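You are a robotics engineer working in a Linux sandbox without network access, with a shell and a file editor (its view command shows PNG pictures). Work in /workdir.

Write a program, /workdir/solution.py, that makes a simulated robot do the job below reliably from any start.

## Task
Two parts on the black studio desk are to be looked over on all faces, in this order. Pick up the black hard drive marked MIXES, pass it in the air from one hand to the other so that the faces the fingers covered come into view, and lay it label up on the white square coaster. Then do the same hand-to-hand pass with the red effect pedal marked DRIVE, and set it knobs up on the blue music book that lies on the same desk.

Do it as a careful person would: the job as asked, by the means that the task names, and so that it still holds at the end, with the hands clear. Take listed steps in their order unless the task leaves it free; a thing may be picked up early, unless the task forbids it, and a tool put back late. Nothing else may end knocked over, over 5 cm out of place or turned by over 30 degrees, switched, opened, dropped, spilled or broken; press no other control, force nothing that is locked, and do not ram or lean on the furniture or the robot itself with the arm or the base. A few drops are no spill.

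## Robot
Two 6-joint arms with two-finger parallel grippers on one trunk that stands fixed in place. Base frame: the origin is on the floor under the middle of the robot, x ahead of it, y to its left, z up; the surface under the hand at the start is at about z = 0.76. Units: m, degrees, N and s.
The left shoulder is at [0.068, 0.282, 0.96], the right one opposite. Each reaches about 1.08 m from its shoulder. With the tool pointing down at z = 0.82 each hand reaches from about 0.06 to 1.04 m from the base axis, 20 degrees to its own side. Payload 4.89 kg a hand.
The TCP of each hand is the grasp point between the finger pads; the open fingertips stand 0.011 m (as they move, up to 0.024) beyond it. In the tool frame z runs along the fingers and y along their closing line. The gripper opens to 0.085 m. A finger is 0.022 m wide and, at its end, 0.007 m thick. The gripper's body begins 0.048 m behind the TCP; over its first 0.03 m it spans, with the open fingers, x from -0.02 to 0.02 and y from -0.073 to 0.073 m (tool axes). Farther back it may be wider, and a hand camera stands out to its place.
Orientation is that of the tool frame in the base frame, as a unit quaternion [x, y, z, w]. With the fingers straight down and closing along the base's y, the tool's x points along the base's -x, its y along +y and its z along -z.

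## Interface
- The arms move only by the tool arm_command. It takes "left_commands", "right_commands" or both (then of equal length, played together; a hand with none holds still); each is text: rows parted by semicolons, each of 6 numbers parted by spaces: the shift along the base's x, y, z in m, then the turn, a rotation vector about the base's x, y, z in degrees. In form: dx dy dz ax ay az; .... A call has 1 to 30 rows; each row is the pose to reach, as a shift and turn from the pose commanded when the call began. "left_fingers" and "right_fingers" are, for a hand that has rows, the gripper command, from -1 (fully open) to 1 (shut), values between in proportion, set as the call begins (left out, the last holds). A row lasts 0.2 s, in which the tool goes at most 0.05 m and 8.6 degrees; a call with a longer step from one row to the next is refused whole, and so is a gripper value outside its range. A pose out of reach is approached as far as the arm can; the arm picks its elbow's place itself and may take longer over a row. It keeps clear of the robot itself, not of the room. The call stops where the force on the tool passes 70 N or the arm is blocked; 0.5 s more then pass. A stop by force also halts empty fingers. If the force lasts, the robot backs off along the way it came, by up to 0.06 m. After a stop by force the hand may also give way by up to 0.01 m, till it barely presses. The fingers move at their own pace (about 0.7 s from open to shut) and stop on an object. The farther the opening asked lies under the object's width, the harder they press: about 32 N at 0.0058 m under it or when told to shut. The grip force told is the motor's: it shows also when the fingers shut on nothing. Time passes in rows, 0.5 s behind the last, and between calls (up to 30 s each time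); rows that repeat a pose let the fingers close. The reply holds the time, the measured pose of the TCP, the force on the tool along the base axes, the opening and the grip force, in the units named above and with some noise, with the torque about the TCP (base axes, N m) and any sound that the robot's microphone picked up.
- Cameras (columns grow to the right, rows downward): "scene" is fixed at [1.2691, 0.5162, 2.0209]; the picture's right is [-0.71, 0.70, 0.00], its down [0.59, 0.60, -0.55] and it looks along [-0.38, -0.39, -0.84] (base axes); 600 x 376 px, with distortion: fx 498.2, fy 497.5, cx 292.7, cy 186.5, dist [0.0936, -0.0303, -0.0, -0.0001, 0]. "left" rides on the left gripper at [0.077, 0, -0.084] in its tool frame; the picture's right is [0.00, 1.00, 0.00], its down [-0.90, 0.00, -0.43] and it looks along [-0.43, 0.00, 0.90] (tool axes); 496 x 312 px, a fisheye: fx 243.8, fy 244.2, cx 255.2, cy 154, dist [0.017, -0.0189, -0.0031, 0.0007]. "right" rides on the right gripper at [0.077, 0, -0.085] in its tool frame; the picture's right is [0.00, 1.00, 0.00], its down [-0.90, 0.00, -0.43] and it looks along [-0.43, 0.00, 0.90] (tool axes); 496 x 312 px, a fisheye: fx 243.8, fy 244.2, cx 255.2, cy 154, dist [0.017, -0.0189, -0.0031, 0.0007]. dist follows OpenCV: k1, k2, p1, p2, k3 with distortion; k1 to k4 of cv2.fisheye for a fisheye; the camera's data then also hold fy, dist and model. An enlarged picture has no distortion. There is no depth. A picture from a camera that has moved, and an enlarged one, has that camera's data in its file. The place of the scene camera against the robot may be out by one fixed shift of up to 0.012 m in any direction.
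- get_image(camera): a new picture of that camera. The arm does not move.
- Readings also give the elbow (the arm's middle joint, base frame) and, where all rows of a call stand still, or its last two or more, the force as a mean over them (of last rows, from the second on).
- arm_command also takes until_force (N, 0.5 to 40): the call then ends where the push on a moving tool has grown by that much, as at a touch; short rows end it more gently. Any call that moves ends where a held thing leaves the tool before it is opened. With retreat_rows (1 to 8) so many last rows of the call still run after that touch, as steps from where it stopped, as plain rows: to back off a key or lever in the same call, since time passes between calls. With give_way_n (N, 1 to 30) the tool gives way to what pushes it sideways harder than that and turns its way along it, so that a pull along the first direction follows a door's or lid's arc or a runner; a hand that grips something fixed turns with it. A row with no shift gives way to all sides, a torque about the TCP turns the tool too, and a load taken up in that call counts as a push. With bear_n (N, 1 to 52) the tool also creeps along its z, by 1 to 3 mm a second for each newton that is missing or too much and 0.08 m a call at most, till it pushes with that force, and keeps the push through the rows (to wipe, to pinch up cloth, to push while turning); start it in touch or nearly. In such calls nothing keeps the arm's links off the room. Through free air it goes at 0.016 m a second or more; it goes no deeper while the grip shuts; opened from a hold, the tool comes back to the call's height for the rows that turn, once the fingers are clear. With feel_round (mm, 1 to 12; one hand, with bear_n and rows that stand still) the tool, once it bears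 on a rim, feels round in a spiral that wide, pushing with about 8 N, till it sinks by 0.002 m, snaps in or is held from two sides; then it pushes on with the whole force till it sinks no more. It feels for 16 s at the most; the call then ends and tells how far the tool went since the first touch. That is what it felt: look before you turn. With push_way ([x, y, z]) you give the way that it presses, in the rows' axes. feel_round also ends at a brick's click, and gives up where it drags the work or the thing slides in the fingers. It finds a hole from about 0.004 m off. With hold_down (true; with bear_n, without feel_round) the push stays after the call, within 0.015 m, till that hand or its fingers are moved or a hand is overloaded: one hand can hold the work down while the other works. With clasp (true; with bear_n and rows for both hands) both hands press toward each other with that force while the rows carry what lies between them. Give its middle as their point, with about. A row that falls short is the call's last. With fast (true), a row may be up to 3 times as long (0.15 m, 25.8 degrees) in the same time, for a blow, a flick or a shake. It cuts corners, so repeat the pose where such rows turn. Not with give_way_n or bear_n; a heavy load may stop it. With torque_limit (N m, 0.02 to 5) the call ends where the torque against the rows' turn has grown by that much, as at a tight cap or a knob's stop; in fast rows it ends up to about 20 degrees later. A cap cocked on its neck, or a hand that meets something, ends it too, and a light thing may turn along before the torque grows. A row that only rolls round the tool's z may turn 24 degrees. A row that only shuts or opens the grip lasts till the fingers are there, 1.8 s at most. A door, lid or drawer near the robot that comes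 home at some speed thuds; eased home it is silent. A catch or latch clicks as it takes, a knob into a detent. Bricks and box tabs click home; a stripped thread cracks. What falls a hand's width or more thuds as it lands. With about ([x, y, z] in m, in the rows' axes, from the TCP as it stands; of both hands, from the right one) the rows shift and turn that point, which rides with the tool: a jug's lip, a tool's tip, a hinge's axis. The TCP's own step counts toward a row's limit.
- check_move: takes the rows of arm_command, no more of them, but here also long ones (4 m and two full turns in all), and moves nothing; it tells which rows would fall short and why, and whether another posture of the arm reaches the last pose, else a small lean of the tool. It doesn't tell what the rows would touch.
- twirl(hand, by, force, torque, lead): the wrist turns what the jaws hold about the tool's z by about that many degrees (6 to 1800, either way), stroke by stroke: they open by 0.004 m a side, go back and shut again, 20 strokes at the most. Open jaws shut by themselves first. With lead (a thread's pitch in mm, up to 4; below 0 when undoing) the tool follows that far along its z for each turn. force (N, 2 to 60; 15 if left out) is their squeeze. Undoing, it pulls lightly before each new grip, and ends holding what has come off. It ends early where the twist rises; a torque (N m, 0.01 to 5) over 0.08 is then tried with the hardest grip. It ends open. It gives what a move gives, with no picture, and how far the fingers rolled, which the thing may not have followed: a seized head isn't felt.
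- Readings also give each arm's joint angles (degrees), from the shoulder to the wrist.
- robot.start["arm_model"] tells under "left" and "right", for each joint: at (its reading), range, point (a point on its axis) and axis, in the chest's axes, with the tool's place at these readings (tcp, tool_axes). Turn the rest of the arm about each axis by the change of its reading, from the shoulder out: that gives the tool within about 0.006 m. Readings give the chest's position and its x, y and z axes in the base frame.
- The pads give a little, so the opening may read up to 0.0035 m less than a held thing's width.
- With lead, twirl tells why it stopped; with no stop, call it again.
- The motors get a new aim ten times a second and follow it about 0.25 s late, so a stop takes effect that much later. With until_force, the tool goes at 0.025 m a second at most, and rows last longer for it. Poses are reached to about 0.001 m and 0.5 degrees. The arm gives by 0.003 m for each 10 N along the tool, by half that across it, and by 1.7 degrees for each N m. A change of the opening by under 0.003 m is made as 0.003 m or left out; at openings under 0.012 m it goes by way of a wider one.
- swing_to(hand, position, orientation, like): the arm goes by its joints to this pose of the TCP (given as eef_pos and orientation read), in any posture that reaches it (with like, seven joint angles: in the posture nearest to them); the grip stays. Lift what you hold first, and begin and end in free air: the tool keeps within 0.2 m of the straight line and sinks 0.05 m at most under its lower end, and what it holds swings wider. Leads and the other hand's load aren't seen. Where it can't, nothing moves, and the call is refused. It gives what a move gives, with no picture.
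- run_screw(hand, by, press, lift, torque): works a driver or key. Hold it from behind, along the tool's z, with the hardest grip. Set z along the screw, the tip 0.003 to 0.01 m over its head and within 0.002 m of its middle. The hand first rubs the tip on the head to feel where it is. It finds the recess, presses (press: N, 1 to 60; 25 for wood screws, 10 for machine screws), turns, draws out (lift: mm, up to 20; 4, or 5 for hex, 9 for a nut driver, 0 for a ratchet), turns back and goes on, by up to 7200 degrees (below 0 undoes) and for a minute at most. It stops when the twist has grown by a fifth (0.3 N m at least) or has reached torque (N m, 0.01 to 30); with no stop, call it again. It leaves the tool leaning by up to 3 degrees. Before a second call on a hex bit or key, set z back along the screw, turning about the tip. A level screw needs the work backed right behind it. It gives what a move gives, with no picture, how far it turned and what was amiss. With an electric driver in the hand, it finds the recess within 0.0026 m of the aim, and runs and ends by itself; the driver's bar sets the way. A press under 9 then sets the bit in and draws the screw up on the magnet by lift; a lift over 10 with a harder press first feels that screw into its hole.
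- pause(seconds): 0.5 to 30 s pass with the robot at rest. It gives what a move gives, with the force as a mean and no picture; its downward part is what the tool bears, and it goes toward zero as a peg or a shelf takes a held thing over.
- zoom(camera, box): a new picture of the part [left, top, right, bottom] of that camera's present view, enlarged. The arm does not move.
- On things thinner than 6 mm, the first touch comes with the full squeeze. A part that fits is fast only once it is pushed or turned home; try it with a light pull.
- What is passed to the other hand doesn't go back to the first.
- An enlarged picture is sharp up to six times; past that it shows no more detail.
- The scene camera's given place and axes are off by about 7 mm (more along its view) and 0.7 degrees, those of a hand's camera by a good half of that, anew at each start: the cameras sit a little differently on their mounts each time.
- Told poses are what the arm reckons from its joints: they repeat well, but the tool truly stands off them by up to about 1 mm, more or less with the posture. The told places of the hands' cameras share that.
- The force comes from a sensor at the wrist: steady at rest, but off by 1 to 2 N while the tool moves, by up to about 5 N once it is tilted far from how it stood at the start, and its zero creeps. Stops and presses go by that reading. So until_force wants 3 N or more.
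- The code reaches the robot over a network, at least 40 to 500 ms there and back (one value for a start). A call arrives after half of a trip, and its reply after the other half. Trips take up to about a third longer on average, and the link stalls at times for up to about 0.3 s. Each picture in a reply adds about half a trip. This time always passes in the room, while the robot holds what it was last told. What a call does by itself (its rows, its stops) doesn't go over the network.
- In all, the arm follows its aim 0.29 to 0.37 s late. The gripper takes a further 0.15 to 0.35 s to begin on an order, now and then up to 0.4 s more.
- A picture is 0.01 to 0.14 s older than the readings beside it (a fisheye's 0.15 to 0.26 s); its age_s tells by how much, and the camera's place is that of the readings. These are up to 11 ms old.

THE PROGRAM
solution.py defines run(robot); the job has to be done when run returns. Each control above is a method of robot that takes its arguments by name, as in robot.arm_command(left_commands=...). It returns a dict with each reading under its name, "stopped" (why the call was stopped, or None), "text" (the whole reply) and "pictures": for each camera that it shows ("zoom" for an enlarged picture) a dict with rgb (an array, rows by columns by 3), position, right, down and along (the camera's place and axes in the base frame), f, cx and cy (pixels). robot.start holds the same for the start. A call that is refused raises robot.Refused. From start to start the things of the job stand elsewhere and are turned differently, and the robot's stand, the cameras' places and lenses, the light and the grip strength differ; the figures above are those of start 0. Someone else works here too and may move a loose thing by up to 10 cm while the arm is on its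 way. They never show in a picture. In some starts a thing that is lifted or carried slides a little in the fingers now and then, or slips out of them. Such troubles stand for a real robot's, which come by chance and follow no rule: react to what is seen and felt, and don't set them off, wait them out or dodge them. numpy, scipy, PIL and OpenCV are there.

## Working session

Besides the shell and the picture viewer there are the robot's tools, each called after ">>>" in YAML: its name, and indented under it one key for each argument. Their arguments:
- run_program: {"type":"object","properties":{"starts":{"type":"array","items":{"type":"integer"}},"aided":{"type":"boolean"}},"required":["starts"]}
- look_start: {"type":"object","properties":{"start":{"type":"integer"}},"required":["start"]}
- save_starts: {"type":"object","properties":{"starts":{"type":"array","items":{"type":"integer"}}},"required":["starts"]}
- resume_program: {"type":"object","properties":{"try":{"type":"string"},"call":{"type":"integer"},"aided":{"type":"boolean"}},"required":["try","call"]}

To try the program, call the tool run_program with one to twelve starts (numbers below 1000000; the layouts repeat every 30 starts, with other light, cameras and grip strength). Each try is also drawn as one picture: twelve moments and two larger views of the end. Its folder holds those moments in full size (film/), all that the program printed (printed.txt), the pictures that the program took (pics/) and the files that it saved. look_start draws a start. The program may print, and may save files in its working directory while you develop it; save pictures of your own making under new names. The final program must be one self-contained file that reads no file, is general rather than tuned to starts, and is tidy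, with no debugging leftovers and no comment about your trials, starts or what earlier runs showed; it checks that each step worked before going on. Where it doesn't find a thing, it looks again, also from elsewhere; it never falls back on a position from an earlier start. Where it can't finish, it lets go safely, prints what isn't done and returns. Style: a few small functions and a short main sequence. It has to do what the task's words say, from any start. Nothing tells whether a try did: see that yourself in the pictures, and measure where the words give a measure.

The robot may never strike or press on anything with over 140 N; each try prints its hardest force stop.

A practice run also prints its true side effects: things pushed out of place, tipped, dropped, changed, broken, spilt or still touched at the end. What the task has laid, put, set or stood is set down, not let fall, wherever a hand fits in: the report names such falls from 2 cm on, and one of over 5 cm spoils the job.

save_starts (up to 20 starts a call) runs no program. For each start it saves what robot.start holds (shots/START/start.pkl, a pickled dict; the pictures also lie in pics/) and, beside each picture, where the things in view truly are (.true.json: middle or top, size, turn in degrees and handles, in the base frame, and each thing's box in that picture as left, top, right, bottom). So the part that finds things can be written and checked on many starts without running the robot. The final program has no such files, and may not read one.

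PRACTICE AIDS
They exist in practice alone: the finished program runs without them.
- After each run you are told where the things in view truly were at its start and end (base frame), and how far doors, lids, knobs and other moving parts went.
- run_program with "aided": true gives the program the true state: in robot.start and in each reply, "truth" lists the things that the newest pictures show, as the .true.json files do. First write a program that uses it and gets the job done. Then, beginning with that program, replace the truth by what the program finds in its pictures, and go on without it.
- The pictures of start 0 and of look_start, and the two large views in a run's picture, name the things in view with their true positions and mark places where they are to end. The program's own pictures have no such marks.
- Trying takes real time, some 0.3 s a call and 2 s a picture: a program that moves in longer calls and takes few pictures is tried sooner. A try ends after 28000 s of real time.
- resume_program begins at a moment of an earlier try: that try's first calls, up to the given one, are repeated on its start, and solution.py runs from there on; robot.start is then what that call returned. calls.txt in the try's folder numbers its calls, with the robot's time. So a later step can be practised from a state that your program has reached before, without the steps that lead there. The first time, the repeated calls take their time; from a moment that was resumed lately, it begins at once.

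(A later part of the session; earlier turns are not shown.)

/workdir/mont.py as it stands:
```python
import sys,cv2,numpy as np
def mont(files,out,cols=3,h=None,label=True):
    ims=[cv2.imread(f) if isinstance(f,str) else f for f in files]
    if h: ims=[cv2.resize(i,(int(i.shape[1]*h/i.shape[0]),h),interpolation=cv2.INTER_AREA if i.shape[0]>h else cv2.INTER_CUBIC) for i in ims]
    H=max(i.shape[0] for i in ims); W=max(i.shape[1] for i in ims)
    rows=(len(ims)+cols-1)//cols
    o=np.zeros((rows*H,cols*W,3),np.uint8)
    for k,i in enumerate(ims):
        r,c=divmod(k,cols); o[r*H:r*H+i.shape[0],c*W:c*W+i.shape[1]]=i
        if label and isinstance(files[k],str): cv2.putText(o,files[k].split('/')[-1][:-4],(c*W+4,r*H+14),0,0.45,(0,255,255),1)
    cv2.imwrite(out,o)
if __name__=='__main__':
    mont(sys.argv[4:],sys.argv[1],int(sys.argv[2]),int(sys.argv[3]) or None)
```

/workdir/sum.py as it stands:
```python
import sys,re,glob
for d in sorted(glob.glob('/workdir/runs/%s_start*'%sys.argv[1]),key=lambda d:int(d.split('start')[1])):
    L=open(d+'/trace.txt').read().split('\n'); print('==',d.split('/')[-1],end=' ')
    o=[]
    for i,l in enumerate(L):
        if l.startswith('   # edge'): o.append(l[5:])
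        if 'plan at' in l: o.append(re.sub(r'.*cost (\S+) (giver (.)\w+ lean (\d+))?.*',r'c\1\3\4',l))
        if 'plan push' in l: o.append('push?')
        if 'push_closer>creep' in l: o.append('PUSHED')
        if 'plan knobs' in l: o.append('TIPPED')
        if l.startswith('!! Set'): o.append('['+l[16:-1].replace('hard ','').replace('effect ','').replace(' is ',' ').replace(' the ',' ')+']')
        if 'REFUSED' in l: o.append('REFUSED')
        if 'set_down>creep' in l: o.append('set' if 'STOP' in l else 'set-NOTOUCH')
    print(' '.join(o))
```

>>> run_program:
  starts: [32,34,35,37,38,39,41,44,45,47]

```text
start 32: the program ran to its end; ended at 170 s after 71 calls; force stops 0; side effects: none; picture: runs/012_start32/film.png
truly, at the start (base frame, m): hard drive middle [0.611, -0.048, 0.767], turned 88.0 degrees; blank coaster middle [0.7, 0.211, 0.762], turned -45.0 degrees; effect pedal middle [0.633, -0.205, 0.785], turned -163.0 degrees; music book middle [0.674, -0.451, 0.764], turned -92.0 degrees; keyboard enter button middle [0.841, 0.093, 0.781], slid to -0.0 (shut 0.0, open 0.003); computer mouse middle [0.89, -0.342, 0.779], turned -70.0 degrees; keyboard space button middle [0.866, 0.271, 0.781], slid to -0.0 (shut 0.0, open 0.003); computer keyboard middle [0.905, 0.225, 0.772], turned -98.0 degrees; desk microphone middle [0.69, -0.78, 0.927], turned -90.0 degrees; power conditioner main switch middle [1.016, 0.015, 0.911], turned to 36.0 degrees (shut 0.0, open 36.0)
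truly, at the end (base frame, m): hard drive middle [0.705, 0.206, 0.771], turned 61.0 degrees; blank coaster middle [0.7, 0.211, 0.762], turned -45.0 degrees; effect pedal middle [0.678, -0.448, 0.793], turned -160.0 degrees; music book middle [0.674, -0.451, 0.764], turned -92.0 degrees; mixer piano fader middle [0.661, 0.654, 0.808], slid to 0.0 (shut 0.0, open 0.05); mixer mic fader middle [0.639, 0.685, 0.808], slid to 0.0 (shut 0.0, open 0.05); mixer click button middle [0.717, 0.586, 0.802], slid to -0.0 (shut 0.0, open 0.003); mixer main fader middle [0.703, 0.637, 0.808], slid to 0.025 (shut 0.0, open 0.05); mixer export button middle [0.737, 0.558, 0.802], slid to -0.0 (shut 0.0, open 0.003); mixer delete button middle [0.757, 0.529, 0.802], slid to -0.0 (shut 0.0, open 0.003); mixer record button middle [0.752, 0.611, 0.802], slid to -0.0 (shut 0.0, open 0.003); desk microphone middle [0.69, -0.78, 0.927], turned -90.0 degrees; mixer stop button middle [0.772, 0.582, 0.802], slid to -0.0 (shut 0.0, open 0.003); mixer play button middle [0.792, 0.554, 0.802], slid to -0.0 (shut 0.0, open 0.003); desk mixer middle [0.75, 0.64, 0.781], turned -55.0 degrees; mixer phantom power switch middle [0.746, 0.686, 0.814], turned to -0.0 degrees (shut 0.0, open 36.0)
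truly, parts that move: keyboard enter button slides from 0 (shut) to 3 (open) mm: -0 at the start, -0 to -0 on the way, -0 at the end; keyboard space button slides from 0 (shut) to 3 (open) mm: -0 at the start, -0 to -0 on the way, -0 at the end; power conditioner main switch turns from 0 (shut) to 36 (open) degrees: 36 at the start, 36 to 36 on the way, 36 at the end; mixer delete button slides from 0 (shut) to 3 (open) mm: -0 at the start, -0 to -0 on the way, -0 at the end; mixer play button slides from 0 (shut) to 3 (open) mm: -0 at the start, -0 to -0 on the way, -0 at the end; mixer export button slides from 0 (shut) to 3 (open) mm: -0 at the start, -0 to -0 on the way, -0 at the end; mixer click button slides from 0 (shut) to 3 (open) mm: -0 at the start, -0 to -0 on the way, -0 at the end; mixer record button slides from 0 (shut) to 3 (open) mm: -0 at the start, -0 to -0 on the way, -0 at the end
[71] Done: passing the hard drive and setting it on the coaster.
[71] Done: passing the effect pedal and setting it on the music book.

start 34: the program ran to its end; ended at 169 s after 74 calls; force stops 0; side effects: none; picture: runs/012_start34/film.png
truly, at the start (base frame, m): hard drive middle [0.691, 0.263, 0.767], turned 97.0 degrees; blank coaster middle [0.828, 0.082, 0.762], turned 65.0 degrees; effect pedal middle [0.693, 0.081, 0.785], turned 2.0 degrees; music book middle [0.785, -0.423, 0.764], turned 171.0 degrees
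truly, at the end (base frame, m): hard drive middle [0.827, 0.081, 0.771], turned 51.0 degrees; blank coaster middle [0.828, 0.082, 0.762], turned 65.0 degrees; effect pedal middle [0.79, -0.419, 0.793], turned 30.0 degrees; music book middle [0.785, -0.423, 0.764], turned 171.0 degrees; mixer mic fader middle [0.739, 0.685, 0.808], slid to 0.0 (shut 0.0, open 0.05); mixer piano fader middle [0.761, 0.654, 0.808], slid to 0.0 (shut 0.0, open 0.05)
truly, parts that move: keyboard enter button slides from 0 (shut) to 3 (open) mm: -0 at the start, -0 to -0 on the way, -0 at the end; keyboard space button slides from 0 (shut) to 3 (open) mm: -0 at the start, -0 to -0 on the way, -0 at the end; mixer delete button slides from 0 (shut) to 3 (open) mm: -0 at the start, -0 to -0 on the way, -0 at the end; power conditioner main switch turns from 0 (shut) to 36 (open) degrees: 36 at the start, 36 to 36 on the way, 36 at the end; mixer export button slides from 0 (shut) to 3 (open) mm: -0 at the start, -0 to -0 on the way, -0 at the end; mixer play button slides from 0 (shut) to 3 (open) mm: -0 at the start, -0 to -0 on the way, -0 at the end; mixer click button slides from 0 (shut) to 3 (open) mm: -0 at the start, -0 to -0 on the way, -0 at the end; mixer stop button slides from 0 (shut) to 3 (open) mm: -0 at the start, -0 to -0 on the way, -0 at the end
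[74] Done: passing the hard drive and setting it on the coaster.
[74] Done: passing the effect pedal and setting it on the music book.

start 35: the program ran to its end; ended at 253 s after 108 calls; force stops 0; side effects: mouse was pushed out of place; picture: runs/012_start35/film.png
truly, at the start (base frame, m): hard drive middle [0.75, -0.007, 0.767], turned -2.0 degrees; blank coaster middle [0.74, 0.31, 0.762], turned 134.0 degrees; effect pedal middle [0.7, -0.158, 0.785], turned -46.0 degrees; music book middle [0.809, -0.489, 0.764], turned 155.0 degrees; computer mouse middle [0.874, -0.24, 0.779], turned -70.0 degrees; desk microphone middle [0.74, -0.83, 0.927], turned -90.0 degrees
truly, at the end (base frame, m): hard drive middle [0.737, 0.313, 0.771], turned 62.0 degrees; blank coaster middle [0.74, 0.31, 0.762], turned 134.0 degrees; effect pedal middle [0.812, -0.484, 0.793], turned -160.0 degrees; music book middle [0.806, -0.498, 0.764], turned 156.0 degrees; mixer mic fader middle [0.689, 0.635, 0.808], slid to 0.0 (shut 0.0, open 0.05); mixer piano fader middle [0.711, 0.604, 0.808], slid to 0.0 (shut 0.0, open 0.05); mixer main fader middle [0.753, 0.587, 0.808], slid to 0.025 (shut 0.0, open 0.05); mixer click button middle [0.767, 0.536, 0.802], slid to -0.0 (shut 0.0, open 0.003); mixer export button middle [0.787, 0.508, 0.802], slid to -0.0 (shut 0.0, open 0.003); mixer delete button middle [0.807, 0.479, 0.802], slid to -0.0 (shut 0.0, open 0.003); mixer record button middle [0.802, 0.561, 0.802], slid to -0.0 (shut 0.0, open 0.003)
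truly, parts that move: keyboard space button slides from 0 (shut) to 3 (open) mm: -0 at the start, -0 to -0 on the way, -0 at the end; keyboard enter button slides from 0 (shut) to 3 (open) mm: -0 at the start, -0 to -0 on the way, -0 at the end; mixer delete button slides from 0 (shut) to 3 (open) mm: -0 at the start, -0 to -0 on the way, -0 at the end; mixer export button slides from 0 (shut) to 3 (open) mm: -0 at the start, -0 to -0 on the way, -0 at the end; mixer play button slides from 0 (shut) to 3 (open) mm: -0 at the start, -0 to -0 on the way, -0 at the end; mixer click button slides from 0 (shut) to 3 (open) mm: -0 at the start, -0 to -0 on the way, -0 at the end; mixer stop button slides from 0 (shut) to 3 (open) mm: -0 at the start, -0 to -0 on the way, -0 at the end; power conditioner main switch turns from 0 (shut) to 36 (open) degrees: 36 at the start, 36 to 36 on the way, 36 at the end
[49] Setback: the effect pedal is no longer where it was.
[67] Setback: the effect pedal is not in the right hand.
[108] Done: passing the hard drive and setting it on the coaster.
[108] Done: passing the effect pedal and setting it on the music book.

start 37: the program ran to its end; ended at 159 s after 64 calls; force stops 0; side effects: none; picture: runs/012_start37/film.png
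truly, at the start (base frame, m): hard drive middle [0.705, 0.262, 0.767], turned 157.0 degrees; blank coaster middle [0.69, 0.387, 0.762], turned -90.0 degrees; effect pedal middle [0.651, 0.07, 0.785], turned 49.0 degrees; music book middle [0.729, -0.301, 0.764], turned 48.0 degrees; mixer delete button middle [0.757, 0.529, 0.802], slid to -0.0 (shut 0.0, open 0.003); mixer export button middle [0.737, 0.557, 0.802], slid to -0.0 (shut 0.0, open 0.003); keyboard space button middle [0.866, 0.271, 0.781], slid to -0.0 (shut 0.0, open 0.003); mixer play button middle [0.792, 0.553, 0.802], slid to -0.0 (shut 0.0, open 0.003); mixer click button middle [0.717, 0.586, 0.802], slid to -0.0 (shut 0.0, open 0.003); mixer stop button middle [0.772, 0.582, 0.802], slid to -0.0 (shut 0.0, open 0.003); mixer record button middle [0.752, 0.611, 0.802], slid to -0.0 (shut 0.0, open 0.003); mixer monitor knob middle [0.85, 0.594, 0.813], turned to 0.0 degrees (shut 0.0, open 270.0); computer keyboard middle [0.905, 0.225, 0.772], turned -98.0 degrees; mixer main fader middle [0.704, 0.637, 0.808], slid to 0.025 (shut 0.0, open 0.05); mixer piano fader middle [0.661, 0.653, 0.808], slid to 0.0 (shut 0.0, open 0.05); desk mixer middle [0.75, 0.64, 0.781], turned -55.0 degrees
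truly, at the end (base frame, m): hard drive middle [0.705, 0.262, 0.767], turned 157.0 degrees; blank coaster middle [0.69, 0.387, 0.762], turned -90.0 degrees; effect pedal middle [0.651, 0.07, 0.785], turned 49.0 degrees; music book middle [0.729, -0.301, 0.764], turned 48.0 degrees; mixer piano fader middle [0.661, 0.653, 0.808], slid to 0.0 (shut 0.0, open 0.05); mixer mic fader middle [0.64, 0.685, 0.808], slid to 0.0 (shut 0.0, open 0.05); mixer click button middle [0.717, 0.586, 0.802], slid to -0.0 (shut 0.0, open 0.003); mixer main fader middle [0.704, 0.637, 0.808], slid to 0.025 (shut 0.0, open 0.05); mixer export button middle [0.737, 0.557, 0.802], slid to -0.0 (shut 0.0, open 0.003); mixer delete button middle [0.757, 0.529, 0.802], slid to -0.0 (shut 0.0, open 0.003); mixer record button middle [0.752, 0.611, 0.802], slid to -0.0 (shut 0.0, open 0.003); desk microphone middle [0.69, -0.78, 0.927], turned -90.0 degrees; mixer stop button middle [0.772, 0.582, 0.802], slid to -0.0 (shut 0.0, open 0.003); mixer play button middle [0.792, 0.553, 0.802], slid to -0.0 (shut 0.0, open 0.003); desk mixer middle [0.75, 0.64, 0.781], turned -55.0 degrees; mixer phantom power switch middle [0.746, 0.686, 0.814], turned to -0.0 degrees (shut 0.0, open 36.0)
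truly, parts that move: mixer delete button slides from 0 (shut) to 3 (open) mm: -0 at the start, -0 to -0 on the way, -0 at the end; mixer export button slides from 0 (shut) to 3 (open) mm: -0 at the start, -0 to -0 on the way, -0 at the end; keyboard space button slides from 0 (shut) to 3 (open) mm: -0 at the start, -0 to -0 on the way, -0 at the end; mixer play button slides from 0 (shut) to 3 (open) mm: -0 at the start, -0 to -0 on the way, -0 at the end; mixer click button slides from 0 (shut) to 3 (open) mm: -0 at the start, -0 to -0 on the way, -0 at the end; mixer stop button slides from 0 (shut) to 3 (open) mm: -0 at the start, -0 to -0 on the way, -0 at the end; mixer record button slides from 0 (shut) to 3 (open) mm: -0 at the start, -0 to -0 on the way, -0 at the end; mixer monitor knob turns from 0 (shut) to 270 (open) degrees: 0 at the start, 0 to 0 on the way, 0 at the end
[22] Setback: the hard drive is no longer where it was.
[35] Setback: the hard drive is no longer where it was.
[48] Setback: the hard drive is no longer where it was.
[61] Setback: the hard drive is no longer where it was.
[64] Not done: passing the hard drive and setting it on the coaster.
[64] Not done: passing the effect pedal and setting it on the music book.

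start 38: the program ran to its end; ended at 159 s after 71 calls; force stops 0; side effects: none; picture: runs/012_start38/film.png
truly, at the start (base frame, m): hard drive middle [0.677, -0.081, 0.767], turned -132.0 degrees; blank coaster middle [0.631, 0.207, 0.762], turned 21.0 degrees; effect pedal middle [0.659, -0.285, 0.785], turned -93.0 degrees; music book middle [0.681, -0.466, 0.764], turned -80.0 degrees; keyboard enter button middle [0.841, 0.093, 0.781], slid to -0.0 (shut 0.0, open 0.003); computer mouse middle [0.89, -0.388, 0.779], turned -70.0 degrees
truly, at the end (base frame, m): hard drive middle [0.629, 0.21, 0.771], turned -123.0 degrees; blank coaster middle [0.631, 0.207, 0.762], turned 21.0 degrees; effect pedal middle [0.693, -0.462, 0.793], turned -168.0 degrees; music book middle [0.681, -0.466, 0.764], turned -80.0 degrees; mixer piano fader middle [0.661, 0.654, 0.808], slid to 0.0 (shut 0.0, open 0.05); mixer mic fader middle [0.639, 0.685, 0.808], slid to 0.0 (shut 0.0, open 0.05); mixer click button middle [0.717, 0.586, 0.802], slid to -0.0 (shut 0.0, open 0.003); mixer main fader middle [0.703, 0.637, 0.808], slid to 0.025 (shut 0.0, open 0.05); mixer export button middle [0.737, 0.558, 0.802], slid to -0.0 (shut 0.0, open 0.003); mixer delete button middle [0.757, 0.529, 0.802], slid to -0.0 (shut 0.0, open 0.003); mixer record button middle [0.752, 0.611, 0.802], slid to -0.0 (shut 0.0, open 0.003); desk microphone middle [0.69, -0.78, 0.927], turned -90.0 degrees; mixer stop button middle [0.772, 0.582, 0.802], slid to -0.0 (shut 0.0, open 0.003); mixer play button middle [0.792, 0.554, 0.802], slid to -0.0 (shut 0.0, open 0.003); desk mixer middle [0.75, 0.64, 0.781], turned -55.0 degrees; mixer phantom power switch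 middle [0.746, 0.686, 0.814], turned to -0.0 degrees (shut 0.0, open 36.0)
truly, parts that move: keyboard enter button slides from 0 (shut) to 3 (open) mm: -0 at the start, -0 to -0 on the way, -0 at the end; keyboard space button slides from 0 (shut) to 3 (open) mm: -0 at the start, -0 to -0 on the way, -0 at the end; power conditioner main switch turns from 0 (shut) to 36 (open) degrees: 36 at the start, 36 to 36 on the way, 36 at the end; mixer delete button slides from 0 (shut) to 3 (open) mm: -0 at the start, -0 to -0 on the way, -0 at the end; mixer play button slides from 0 (shut) to 3 (open) mm: -0 at the start, -0 to -0 on the way, -0 at the end; mixer export button slides from 0 (shut) to 3 (open) mm: -0 at the start, -0 to -0 on the way, -0 at the end; mixer click button slides from 0 (shut) to 3 (open) mm: -0 at the start, -0 to -0 on the way, -0 at the end; mixer record button slides from 0 (shut) to 3 (open) mm: -0 at the start, -0 to -0 on the way, -0 at the end
[71] Done: passing the hard drive and setting it on the coaster.
[71] Done: passing the effect pedal and setting it on the music book.

start 39: the program ran to its end; ended at 182 s after 71 calls; force stops 0; side effects: none; picture: runs/012_start39/film.png
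truly, at the start (base frame, m): hard drive middle [0.734, 0.015, 0.767], turned 131.0 degrees; blank coaster middle [0.667, 0.365, 0.762], turned -108.0 degrees; effect pedal middle [0.669, -0.14, 0.785], turned 109.0 degrees; music book middle [0.693, -0.358, 0.764], turned 75.0 degrees; computer mouse middle [0.89, -0.291, 0.779], turned -70.0 degrees; keyboard enter button middle [0.841, 0.092, 0.781], slid to -0.0 (shut 0.0, open 0.003); keyboard space button middle [0.866, 0.271, 0.781], slid to -0.0 (shut 0.0, open 0.003)
truly, at the end (base frame, m): hard drive middle [0.664, 0.364, 0.771], turned 72.0 degrees; blank coaster middle [0.667, 0.365, 0.762], turned -108.0 degrees; effect pedal middle [0.693, -0.355, 0.793], turned 29.0 degrees; music book middle [0.693, -0.358, 0.764], turned 75.0 degrees; mixer piano fader middle [0.661, 0.653, 0.808], slid to 0.0 (shut 0.0, open 0.05); mixer mic fader middle [0.64, 0.685, 0.808], slid to 0.0 (shut 0.0, open 0.05); mixer click button middle [0.717, 0.586, 0.802], slid to -0.0 (shut 0.0, open 0.003); mixer main fader middle [0.704, 0.637, 0.808], slid to 0.025 (shut 0.0, open 0.05); mixer export button middle [0.737, 0.557, 0.802], slid to -0.0 (shut 0.0, open 0.003); mixer delete button middle [0.757, 0.529, 0.802], slid to -0.0 (shut 0.0, open 0.003); mixer record button middle [0.752, 0.611, 0.802], slid to -0.0 (shut 0.0, open 0.003); desk microphone middle [0.69, -0.78, 0.927], turned -90.0 degrees; mixer stop button middle [0.772, 0.582, 0.802], slid to -0.0 (shut 0.0, open 0.003); mixer play button middle [0.792, 0.553, 0.802], slid to -0.0 (shut 0.0, open 0.003); desk mixer middle [0.75, 0.64, 0.781], turned -55.0 degrees; mixer phantom power switch middle [0.746, 0.686, 0.814], turned to -0.0 degrees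 (shut 0.0, open 36.0)
truly, parts that move: keyboard enter button slides from 0 (shut) to 3 (open) mm: -0 at the start, -0 to -0 on the way, -0 at the end; keyboard space button slides from 0 (shut) to 3 (open) mm: -0 at the start, -0 to -0 on the way, -0 at the end; power conditioner main switch turns from 0 (shut) to 36 (open) degrees: 36 at the start, 36 to 36 on the way, 36 at the end; mixer delete button slides from 0 (shut) to 3 (open) mm: -0 at the start, -0 to -0 on the way, -0 at the end; mixer play button slides from 0 (shut) to 3 (open) mm: -0 at the start, -0 to -0 on the way, -0 at the end; mixer export button slides from 0 (shut) to 3 (open) mm: -0 at the start, -0 to -0 on the way, -0 at the end; mixer click button slides from 0 (shut) to 3 (open) mm: -0 at the start, -0 to -0 on the way, -0 at the end; mixer piano fader slides from 0 (shut) to 50 (open) mm: 0 at the start, 0 to 0 on the way, 0 at the end
[71] Done: passing the hard drive and setting it on the coaster.
[71] Done: passing the effect pedal and setting it on the music book.

start 41: the program ran to its end; ended at 295 s after 133 calls; force stops 0; side effects: none; picture: runs/012_start41/film.png
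truly, at the start (base frame, m): hard drive middle [0.727, 0.203, 0.767], turned -54.0 degrees; blank coaster middle [0.646, 0.37, 0.762], turned -148.0 degrees; effect pedal middle [0.723, 0.011, 0.785], turned 51.0 degrees; music book middle [0.716, -0.4, 0.764], turned -116.0 degrees; mixer delete button middle [0.757, 0.529, 0.802], slid to -0.0 (shut 0.0, open 0.003); keyboard space button middle [0.866, 0.271, 0.781], slid to -0.0 (shut 0.0, open 0.003); mixer export button middle [0.737, 0.557, 0.802], slid to -0.0 (shut 0.0, open 0.003); mixer click button middle [0.717, 0.586, 0.802], slid to -0.0 (shut 0.0, open 0.003); mixer play button middle [0.792, 0.553, 0.802], slid to -0.0 (shut 0.0, open 0.003); mixer stop button middle [0.772, 0.582, 0.802], slid to -0.0 (shut 0.0, open 0.003); mixer record button middle [0.752, 0.611, 0.802], slid to -0.0 (shut 0.0, open 0.003); computer keyboard middle [0.905, 0.225, 0.772], turned -98.0 degrees; mixer main fader middle [0.704, 0.637, 0.808], slid to 0.025 (shut 0.0, open 0.05); keyboard enter button middle [0.841, 0.092, 0.781], slid to -0.0 (shut 0.0, open 0.003); mixer piano fader middle [0.661, 0.653, 0.808], slid to 0.0 (shut 0.0, open 0.05); mixer monitor knob middle [0.85, 0.594, 0.813], turned to 0.0 degrees (shut 0.0, open 270.0)
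truly, at the end (base frame, m): hard drive middle [0.644, 0.369, 0.771], turned -120.0 degrees; blank coaster middle [0.646, 0.37, 0.762], turned -148.0 degrees; effect pedal middle [0.724, -0.396, 0.793], turned 19.0 degrees; music book middle [0.716, -0.4, 0.764], turned -116.0 degrees; mixer piano fader middle [0.661, 0.653, 0.808], slid to 0.0 (shut 0.0, open 0.05); mixer mic fader middle [0.64, 0.685, 0.808], slid to 0.0 (shut 0.0, open 0.05); mixer click button middle [0.717, 0.586, 0.802], slid to -0.0 (shut 0.0, open 0.003); mixer main fader middle [0.704, 0.637, 0.808], slid to 0.025 (shut 0.0, open 0.05); mixer export button middle [0.737, 0.557, 0.802], slid to -0.0 (shut 0.0, open 0.003); mixer record button middle [0.752, 0.611, 0.802], slid to -0.0 (shut 0.0, open 0.003); desk microphone middle [0.69, -0.78, 0.927], turned -90.0 degrees; mixer stop button middle [0.772, 0.582, 0.802], slid to -0.0 (shut 0.0, open 0.003); desk mixer middle [0.75, 0.64, 0.781], turned -55.0 degrees; mixer phantom power switch middle [0.746, 0.686, 0.814], turned to -0.0 degrees (shut 0.0, open 36.0)
truly, parts that move: mixer delete button slides from 0 (shut) to 3 (open) mm: -0 at the start, -0 to -0 on the way, -0 at the end; keyboard space button slides from 0 (shut) to 3 (open) mm: -0 at the start, -0 to -0 on the way, -0 at the end; mixer export button slides from 0 (shut) to 3 (open) mm: -0 at the start, -0 to -0 on the way, -0 at the end; mixer click button slides from 0 (shut) to 3 (open) mm: -0 at the start, -0 to -0 on the way, -0 at the end; mixer play button slides from 0 (shut) to 3 (open) mm: -0 at the start, -0 to -0 on the way, -0 at the end; mixer stop button slides from 0 (shut) to 3 (open) mm: -0 at the start, -0 to -0 on the way, -0 at the end; mixer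 record button slides from 0 (shut) to 3 (open) mm: -0 at the start, -0 to -0 on the way, -0 at the end; mixer main fader slides from 0 (shut) to 50 (open) mm: 25 at the start, 25 to 25 on the way, 25 at the end
[38] Setback: the hard drive is not in the right hand.
[58] Setback: the hard drive is not in the left hand.
[99] Setback: the effect pedal is not in the right hand.
[133] Done: passing the hard drive and setting it on the coaster.
[133] Done: passing the effect pedal and setting it on the music book.

start 44: the program ran to its end; ended at 174 s after 71 calls; force stops 0; side effects: none; picture: runs/012_start44/film.png
truly, at the start (base frame, m): hard drive middle [0.624, 0.002, 0.767], turned 86.0 degrees; blank coaster middle [0.626, 0.23, 0.762], turned -13.0 degrees; effect pedal middle [0.731, -0.172, 0.785], turned 1.0 degrees; music book middle [0.754, -0.474, 0.764], turned -12.0 degrees; keyboard enter button middle [0.841, 0.043, 0.781], slid to -0.0 (shut 0.0, open 0.003); keyboard space button middle [0.866, 0.221, 0.781], slid to -0.0 (shut 0.0, open 0.003); computer mouse middle [0.89, -0.296, 0.779], turned -70.0 degrees; mixer delete button middle [0.757, 0.479, 0.802], slid to -0.0 (shut 0.0, open 0.003); mixer export button middle [0.737, 0.508, 0.802], slid to -0.0 (shut 0.0, open 0.003); computer keyboard middle [0.905, 0.175, 0.772], turned -98.0 degrees
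truly, at the end (base frame, m): hard drive middle [0.628, 0.227, 0.771], turned 59.0 degrees; blank coaster middle [0.626, 0.23, 0.762], turned -13.0 degrees; effect pedal middle [0.76, -0.475, 0.793], turned 19.0 degrees; music book middle [0.754, -0.474, 0.764], turned -12.0 degrees; mixer piano fader middle [0.661, 0.604, 0.808], slid to 0.0 (shut 0.0, open 0.05); mixer mic fader middle [0.639, 0.635, 0.808], slid to 0.0 (shut 0.0, open 0.05); mixer click button middle [0.717, 0.536, 0.802], slid to -0.0 (shut 0.0, open 0.003); mixer main fader middle [0.703, 0.587, 0.808], slid to 0.025 (shut 0.0, open 0.05); mixer export button middle [0.737, 0.508, 0.802], slid to -0.0 (shut 0.0, open 0.003); mixer delete button middle [0.757, 0.479, 0.802], slid to -0.0 (shut 0.0, open 0.003); mixer record button middle [0.752, 0.561, 0.802], slid to -0.0 (shut 0.0, open 0.003); mixer stop button middle [0.772, 0.532, 0.802], slid to -0.0 (shut 0.0, open 0.003); mixer phantom power switch middle [0.746, 0.636, 0.814], turned to -0.0 degrees (shut 0.0, open 36.0); desk mixer middle [0.75, 0.59, 0.781], turned -55.0 degrees; mixer play button middle [0.792, 0.504, 0.802], slid to -0.0 (shut 0.0, open 0.003); mixer mic gain knob middle [0.741, 0.699, 0.813], turned to 0.0 degrees (shut 0.0, open 270.0)
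truly, parts that move: keyboard enter button slides from 0 (shut) to 3 (open) mm: -0 at the start, -0 to -0 on the way, -0 at the end; keyboard space button slides from 0 (shut) to 3 (open) mm: -0 at the start, -0 to -0 on the way, -0 at the end; mixer delete button slides from 0 (shut) to 3 (open) mm: -0 at the start, -0 to -0 on the way, -0 at the end; mixer export button slides from 0 (shut) to 3 (open) mm: -0 at the start, -0 to -0 on the way, -0 at the end; power conditioner main switch turns from 0 (shut) to 36 (open) degrees: 36 at the start, 36 to 36 on the way, 36 at the end; mixer play button slides from 0 (shut) to 3 (open) mm: -0 at the start, -0 to -0 on the way, -0 at the end; mixer click button slides from 0 (shut) to 3 (open) mm: -0 at the start, -0 to -0 on the way, -0 at the end; mixer stop button slides from 0 (shut) to 3 (open) mm: -0 at the start, -0 to -0 on the way, -0 at the end
[71] Done: passing the hard drive and setting it on the coaster.
[71] Done: passing the effect pedal and setting it on the music book.

start 45: the program ran to its end; ended at 188 s after 84 calls; force stops 0; side effects: none; picture: runs/012_start45/film.png
truly, at the start (base frame, m): hard drive middle [0.742, 0.142, 0.767], turned -27.0 degrees; blank coaster middle [0.697, 0.314, 0.762], turned -77.0 degrees; effect pedal middle [0.773, -0.19, 0.785], turned 29.0 degrees; music book middle [0.711, -0.417, 0.764], turned -101.0 degrees; keyboard space button middle [0.916, 0.271, 0.781], slid to -0.0 (shut 0.0, open 0.003); mixer delete button middle [0.807, 0.529, 0.802], slid to -0.0 (shut 0.0, open 0.003); mixer export button middle [0.787, 0.557, 0.802], slid to -0.0 (shut 0.0, open 0.003); keyboard enter button middle [0.891, 0.092, 0.781],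 slid to -0.0 (shut 0.0, open 0.003); computer keyboard middle [0.955, 0.225, 0.772], turned -98.0 degrees; mixer click button middle [0.767, 0.586, 0.802], slid to -0.0 (shut 0.0, open 0.003); mixer play button middle [0.842, 0.553, 0.802], slid to -0.0 (shut 0.0, open 0.003); computer mouse middle [0.94, -0.123, 0.779], turned -70.0 degrees; mixer stop button middle [0.822, 0.582, 0.802], slid to -0.0 (shut 0.0, open 0.003); mixer record button middle [0.802, 0.611, 0.802], slid to -0.0 (shut 0.0, open 0.003); mixer main fader middle [0.754, 0.637, 0.808], slid to 0.025 (shut 0.0, open 0.05); mixer piano fader middle [0.711, 0.653, 0.808], slid to 0.0 (shut 0.0, open 0.05)
truly, at the end (base frame, m): hard drive middle [0.7, 0.31, 0.771], turned 59.0 degrees; blank coaster middle [0.697, 0.314, 0.762], turned -77.0 degrees; effect pedal middle [0.715, -0.411, 0.793], turned 19.0 degrees; music book middle [0.711, -0.417, 0.764], turned -101.0 degrees; mixer piano fader middle [0.711, 0.653, 0.808], slid to 0.0 (shut 0.0, open 0.05); mixer mic fader middle [0.69, 0.684, 0.808], slid to 0.0 (shut 0.0, open 0.05); mixer click button middle [0.767, 0.586, 0.802], slid to -0.0 (shut 0.0, open 0.003); mixer main fader middle [0.754, 0.637, 0.808], slid to 0.025 (shut 0.0, open 0.05); mixer export button middle [0.787, 0.557, 0.802], slid to -0.0 (shut 0.0, open 0.003); mixer delete button middle [0.807, 0.529, 0.802], slid to -0.0 (shut 0.0, open 0.003)
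truly, parts that move: keyboard space button slides from 0 (shut) to 3 (open) mm: -0 at the start, -0 to -0 on the way, -0 at the end; mixer delete button slides from 0 (shut) to 3 (open) mm: -0 at the start, -0 to -0 on the way, -0 at the end; mixer export button slides from 0 (shut) to 3 (open) mm: -0 at the start, -0 to -0 on the way, -0 at the end; keyboard enter button slides from 0 (shut) to 3 (open) mm: -0 at the start, -0 to -0 on the way, -0 at the end; mixer click button slides from 0 (shut) to 3 (open) mm: -0 at the start, -0 to -0 on the way, -0 at the end; mixer play button slides from 0 (shut) to 3 (open) mm: -0 at the start, -0 to -0 on the way, -0 at the end; mixer stop button slides from 0 (shut) to 3 (open) mm: -0 at the start, -0 to -0 on the way, -0 at the end; mixer record button slides from 0 (shut) to 3 (open) mm: -0 at the start, -0 to -0 on the way, -0 at the end
[22] Setback: the hard drive is no longer where it was.
[84] Done: passing the hard drive and setting it on the coaster.
[84] Done: passing the effect pedal and setting it on the music book.

start 47: the program ran to its end; ended at 186 s after 84 calls; force stops 0; side effects: none; picture: runs/012_start47/film.png
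truly, at the start (base frame, m): hard drive middle [0.614, 0.094, 0.767], turned 103.0 degrees; blank coaster middle [0.623, 0.27, 0.762], turned 97.0 degrees; effect pedal middle [0.667, -0.17, 0.785], turned 18.0 degrees; music book middle [0.733, -0.397, 0.764], turned 136.0 degrees; keyboard space button middle [0.866, 0.271, 0.781], slid to -0.0 (shut 0.0, open 0.003); mixer delete button middle [0.757, 0.529, 0.802], slid to -0.0 (shut 0.0, open 0.003); computer keyboard middle [0.905, 0.225, 0.772], turned -98.0 degrees; mixer export button middle [0.737, 0.557, 0.802], slid to -0.0 (shut 0.0, open 0.003); mixer play button middle [0.792, 0.553, 0.802], slid to -0.0 (shut 0.0, open 0.003); keyboard enter button middle [0.841, 0.092, 0.781], slid to -0.0 (shut 0.0, open 0.003); mixer click button middle [0.717, 0.586, 0.802], slid to -0.0 (shut 0.0, open 0.003); mixer stop button middle [0.772, 0.582, 0.802], slid to -0.0 (shut 0.0, open 0.003); mixer record button middle [0.752, 0.611, 0.802], slid to -0.0 (shut 0.0, open 0.003); mixer monitor knob middle [0.85, 0.594, 0.813], turned to 0.0 degrees (shut 0.0, open 270.0); mixer main fader middle [0.704, 0.637, 0.808], slid to 0.025 (shut 0.0, open 0.05); mixer piano fader middle [0.661, 0.653, 0.808], slid to 0.0 (shut 0.0, open 0.05)
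truly, at the end (base frame, m): hard drive middle [0.624, 0.266, 0.771], turned 59.0 degrees; blank coaster middle [0.623, 0.27, 0.762], turned 97.0 degrees; effect pedal middle [0.738, -0.394, 0.793], turned 19.0 degrees; music book middle [0.733, -0.397, 0.764], turned 136.0 degrees; mixer piano fader middle [0.661, 0.653, 0.808], slid to 0.0 (shut 0.0, open 0.05); mixer mic fader middle [0.64, 0.685, 0.808], slid to 0.0 (shut 0.0, open 0.05); mixer click button middle [0.717, 0.586, 0.802], slid to -0.0 (shut 0.0, open 0.003); mixer main fader middle [0.704, 0.637, 0.808], slid to 0.025 (shut 0.0, open 0.05); mixer export button middle [0.737, 0.557, 0.802], slid to -0.0 (shut 0.0, open 0.003); mixer delete button middle [0.757, 0.529, 0.802], slid to -0.0 (shut 0.0, open 0.003); mixer record button middle [0.752, 0.611, 0.802], slid to -0.0 (shut 0.0, open 0.003); desk microphone middle [0.69, -0.78, 0.927], turned -90.0 degrees; mixer stop button middle [0.772, 0.582, 0.802], slid to -0.0 (shut 0.0, open 0.003); mixer play button middle [0.792, 0.553, 0.802], slid to -0.0 (shut 0.0, open 0.003); desk mixer middle [0.75, 0.64, 0.781], turned -55.0 degrees; mixer phantom power switch middle [0.746, 0.686, 0.814], turned to -0.0 degrees (shut 0.0, open 36.0)
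truly, parts that move: keyboard space button slides from 0 (shut) to 3 (open) mm: -0 at the start, -0 to -0 on the way, -0 at the end; mixer delete button slides from 0 (shut) to 3 (open) mm: -0 at the start, -0 to -0 on the way, -0 at the end; mixer export button slides from 0 (shut) to 3 (open) mm: -0 at the start, -0 to -0 on the way, -0 at the end; mixer play button slides from 0 (shut) to 3 (open) mm: -0 at the start, -0 to -0 on the way, -0 at the end; keyboard enter button slides from 0 (shut) to 3 (open) mm: -0 at the start, -0 to -0 on the way, -0 at the end; mixer click button slides from 0 (shut) to 3 (open) mm: -0 at the start, -0 to -0 on the way, -0 at the end; mixer stop button slides from 0 (shut) to 3 (open) mm: -0 at the start, -0 to -0 on the way, -0 at the end; mixer record button slides from 0 (shut) to 3 (open) mm: -0 at the start, -0 to -0 on the way, -0 at the end
[49] Setback: the effect pedal is no longer where it was.
[84] Done: passing the hard drive and setting it on the coaster.
[84] Done: passing the effect pedal and setting it on the music book.
```

```bash
cd /workdir && python3 sum.py 012; echo; sed -n '/plan at/,$p' runs/012_start37/trace.txt | cut -c1-150 | head -16; echo; grep -E -v "saw (coaster|hard)" runs/012_start35/trace.txt | sed -n '/^49 /,/^10[0-1] /p' | sed -e 's/| [lr] n=[0-9]* /|/g' -e 's/hand_over>//' | grep -vE "look (t=|get)" | cut -c1-170; ls runs/012_start37/pics/*.png | sed -n 10,16p; ls runs/012_start35/pics/*.png | sed -n 15,40p | xargs -n1 basename | tr '\n' ' '
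```

```text
== 012_start32 edge 0.575 c1.2r15 set c1.4l15 set
== 012_start34 edge 0.681 c3.7r15 set c2.2l15 set
== 012_start35 edge 0.695 c1.4r15 set c2.5l15 [pedal no longer where it was] c2.1l15 [pedal not in right hand] set set c0.8l15 set
== 012_start37 edge 0.581 c4.3r30 push? c2.5r15 [drive no longer where it was] c4.3r30 push? c2.5r15 [drive no longer where it was] c4.2r30 push? c2.5r15 [drive no longer where it was] c4.3r30 push? c2.5r15 [drive no longer where it was]
== 012_start38 edge 0.578 c0.7r15 set c2.3l15 set
== 012_start39 edge 0.576 c1.8r15 set c1.7l15 set
== 012_start41 edge 0.580 c5.9l15 push? c2.1r15 PUSHED c2.1r15 [drive not in right hand] c2.1r15 [drive not in left hand] set c0.8l15 [pedal not in right hand] TIPPED set
== 012_start44 edge 0.580 c1.1r15 set c1.4l15 set
== 012_start45 edge 0.628 c1.8r15 [drive no longer where it was] c1.9r15 set c1.1l15 set
== 012_start47 edge 0.579 c1.4r15 set c1.2l15 [pedal no longer where it was] c1.2l15 set

   # plan at [0.706 0.263] cost 4.3 giver right lean 30 meet [0.704 0.194 0.821]
   # plan push ('left', 0, array([0.  , 0.06]))
   # plan at [0.683 0.208] cost 2.5 giver right lean 15 meet [0.711 0.197 0.821]
16 hand_over>pick_and_pass t=31.7 | l n=9 [0.4897, 0.4605, 0.9698] w=0.0551 g=0 F=[2, 0, 0] | r n=9 [0.4301, -0.4602, 1.0203] w=0.0851 g=0 F=[0, 0, 0]
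17 hand_over>pick_and_pass>straddle t=37.3 | r n=24 [0.6802, 0.2751, 0.8795] w=0.0851 g=0 F=[-1, 0, 2] 
18 hand_over>pick_and_pass>straddle>look t=38.4 
19 hand_over>pick_and_pass>straddle>look get_image {'camera': 'right'}
   # saw effect pedal r 0.6506 0.0659 z0.760 yaw 139.8 share 0.75
   # saw hard drive r 0.7070 0.2638 z0.760 yaw 156.7 share 1.00
   # saw music book r 0.7288 -0.2941 z0.760 yaw 48.5 share 0.55
   # saw coaster r 0.6909 0.3912 z0.760 yaw -0.1 share 0.61
20 hand_over>pick_and_pass>straddle>creep t=44.1 | r n=17 [0.6797, 0.2745, 0.805] w=0.0851 g=0 F=[-1, 0, 2] 
21 hand_over>pick_and_pass>straddle>look t=45.1 
22 hand_over>pick_and_pass>straddle>look get_image {'camera': 'right'}
   # saw hard drive r 0.8434 -0.3980 z0.760 yaw 109.9 share 0.89
   # saw coaster r 0.6929 0.3920 z0.760 yaw -0.0 share 0.42

   # saw effect pedal l 0.7564 -0.0879 z0.760 yaw 44.8 share 0.93
!! Setback: the effect pedal is no longer where it was.
50 clear_hands t=110.6 |[0.6822, -0.1759, 0.8521] w=0.0853 g=0 F=[0, 0, 0] 
51 clear_hands t=116.4 |[0.4301, 0.4601, 1.0194] w=0.0853 g=0 F=[0, 0, 0] 
52 clear_hands t=119.5 |[0.4299, -0.4611, 1.0204] w=0.0765 g=0 F=[-1, 0, -1] 
53 find t=123.3 |[0.4294, 0.4602, 1.0205] w=0.0853 g=0 F=[0, 0, 0] |[0.7259, -0.0869, 1.029] w=0.0853 g=0 F=[-1, -1, 0] 
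   # saw effect pedal r 0.7521 -0.0903 z0.760 yaw 44.2 share 0.93
   # saw music book r 0.8063 -0.4862 z0.760 yaw 155.2 share 0.92
   # plan at [ 0.752 -0.09 ] cost 2.1 giver left lean 15 meet [ 0.824 -0.046  0.817]
56 pick_and_pass t=129.8 |[0.4298, 0.4602, 1.0203] w=0.0853 g=0 F=[0, 1, 0] |[0.4907, -0.4597, 0.9701] w=0.0765 g=0 F=[0, -2, 0] 
57 pick_and_pass>straddle t=134.6 |[0.7312, -0.1105, 0.8913] w=0.0802 g=0 F=[0, 0, 0] 
   # saw effect pedal l 0.7554 -0.0893 z0.760 yaw 44.4 share 0.94
60 pick_and_pass>straddle>creep t=140.2 |[0.7358, -0.1092, 0.8519] w=0.0802 g=0 F=[0, 0, 0] 
   # saw effect pedal l 0.7554 -0.0889 z0.760 yaw 44.5 share 0.93
63 pick_and_pass>straddle>creep t=146.8 |[0.735, -0.1092, 0.7922] w=0.0802 g=0 F=[0, 0, 0] 
64 pick_and_pass>grip t=148.4 |[0.7349, -0.1092, 0.7922] w=0.0660 g=27 F=[1, 0, 0] 
65 pick_and_pass t=153.2 |[0.815, -0.0138, 0.8443] w=0.0680 g=27 F=[0, 0, -2] |[0.8008, -0.0946, 0.8698] w=0.0765 g=0 F=[0, -1, 0] 
66 pick_and_pass>creep t=155.5 |[0.8186, -0.0759, 0.8542] w=0.0765 g=0 F=[0, -2, 0] STOP stopped in row 6 (right hand): the force on the tool changed by as much as was as
67 pick_and_pass>grip t=157.4 |[0.8169, -0.0812, 0.8541] w=0.0221 g=4 F=[-7, -14, 0] 
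!! Setback: the effect pedal is not in the right hand.
68 clear_hands t=159.0 |[0.818, -0.0793, 0.8558] w=0.0432 g=1 F=[-2, -8, 3] 
69 clear_hands t=163.8 |[0.4305, -0.4572, 1.0183] w=0.0422 g=0 F=[0, 0, 0] 
70 clear_hands>put_back t=165.8 |[0.8039, -0.0238, 0.813] w=0.0677 g=27 F=[0, 1, 0] 
71 clear_hands>put_back>set_down>creep t=167.6 |[0.8046, -0.0246, 0.8062] w=0.0673 g=26 F=[1, 0, -1] STOP stopped in row 6 (left hand): the force on the tool changed by a
72 clear_hands>put_back>set_down>creep t=168.9 |[0.8044, -0.0245, 0.8061] w=0.0673 g=27 F=[0, 0, -2] STOP stopped in row 4 (left hand): the force on the tool changed by a
73 clear_hands>put_back>set_down>release t=170.5 |[0.8043, -0.0246, 0.8062] w=0.0796 g=0 F=[0, 0, 0] 
74 clear_hands>put_back>set_down t=172.5 |[0.804, -0.0248, 0.9061] w=0.0796 g=0 F=[1, 0, 0] 
75 clear_hands t=173.7 |[0.804, -0.0248, 0.9061] w=0.0853 g=0 F=[0, 0, 0] 
76 clear_hands t=178.9 |[0.4296, 0.4604, 1.0198] w=0.0853 g=0 F=[0, 0, 0] 
77 find t=183.1 |[0.4306, 0.46, 1.02] w=0.0853 g=0 F=[0, 0, 0] |[0.7712, -0.0557, 1.0298] w=0.0853 g=0 F=[-1, 0, 0] 
   # saw effect pedal r 0.8253 -0.0421 z0.760 yaw -42.9 share 0.89
   # saw music book r 0.8070 -0.4855 z0.760 yaw 155.3 share 0.64
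   # plan at [ 0.825 -0.042] cost 0.8 giver left lean 15 meet [ 0.824 -0.046  0.817]
80 pick_and_pass t=190.1 |[0.4299, 0.4603, 1.0198] w=0.0853 g=0 F=[0, 0, 0] |[0.4912, -0.4596, 0.9707] w=0.0765 g=0 F=[0, -1, 0] 
81 pick_and_pass>straddle t=194.8 |[0.8046, -0.0231, 0.8918] w=0.0802 g=0 F=[0, 0, 0] 
   # saw effect pedal l 0.8268 -0.0425 z0.760 yaw -42.9 share 0.93
   # saw music book l 0.8109 -0.4731 z0.760 yaw 155.8 share 0.48
84 pick_and_pass>straddle>creep t=200.6 |[0.8054, -0.0235, 0.852] w=0.0802 g=0 F=[0, 1, 0] 
   # saw effect pedal l 0.8273 -0.0431 z0.760 yaw 137.0 share 0.82
87 pick_and_pass>straddle>creep t=207.1 |[0.807, -0.0227, 0.7922] w=0.0802 g=0 F=[0, 0, 0] 
88 pick_and_pass>grip t=208.4 |[0.8069, -0.0227, 0.7923] w=0.0660 g=26 F=[0, 1, -1] 
89 pick_and_pass t=212.6 |[0.8149, -0.0149, 0.8445] w=0.0660 g=27 F=[0, 1, -3] |[0.8006, -0.0944, 0.8695] w=0.0765 g=0 F=[0, -2, 0] 
90 pick_and_pass>creep t=214.8 |[0.8215, -0.0743, 0.8512] w=0.0765 g=0 F=[0, -2, 0] 
91 pick_and_pass>grip t=216.6 |[0.8214, -0.0744, 0.8509] w=0.0360 g=26 F=[-1, -2, 0] 
92 pick_and_pass>release t=217.9 |[0.8151, -0.0148, 0.8449] w=0.0802 g=0 F=[-1, 1, 0] 
93 carry_to t=223.2 |[0.4297, 0.4599, 1.0196] w=0.0802 g=0 F=[0, 0, 0] |[0.8026, -0.5067, 0.8401] w=0.0360 g=27 F=[0, -1, 0] 
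96 set_down>creep t=228.3 |[0.8025, -0.5065, 0.8186] w=0.0360 g=27 F=[-1, -1, 0] STOP stopped in row 14 (right hand): the force on the tool changed by as much as was aske
97 set_down>release t=229.7 |[0.8025, -0.5065, 0.8184] w=0.0507 g=0 F=[0, -1, -1] 
98 set_down t=231.3 |[0.8026, -0.5065, 0.8182] w=0.0762 g=1 F=[0, -1, -2] 
99 set_down t=234.6 |[0.7426, -0.5285, 0.8373] w=0.0755 g=0 F=[0, -1, 0] 
100 set_down t=236.6 |[0.7425, -0.5283, 0.9375] w=0.0755 g=0 F=[0, -1, 0] 
runs/012_start37/pics/018_left.png
runs/012_start37/pics/024_right.png
runs/012_start37/pics/028_right.png
runs/012_start37/pics/036_left.png
runs/012_start37/pics/042_right.png
runs/012_start37/pics/046_right.png
runs/012_start37/pics/054_left.png
056_right.png 062_left.png 066_left.png 074_right.png 079_left.png 083_left.png 104_right.png 109_left.png 113_left.png 124_right.png 133_right.png 136_left.png 
```

```bash
cd /workdir && A=runs/012_start37/pics; B=runs/012_start35/pics; ls $B/*.png | head -12 | xargs -n1 basename | tr '\n' ' '; python3 mont.py my/m.png 3 0 $A/024_right.png $A/028_right.png $A/018_left.png $B/003_left.png $B/004_right.png $B/008_left.png $B/009_right.png $B/013_left.png $B/014_right.png
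```

```text
000_left.png 000_right.png 000_scene.png 003_left.png 004_right.png 008_left.png 009_right.png 013_left.png 014_right.png 018_right.png 024_right.png 028_right.png 
```

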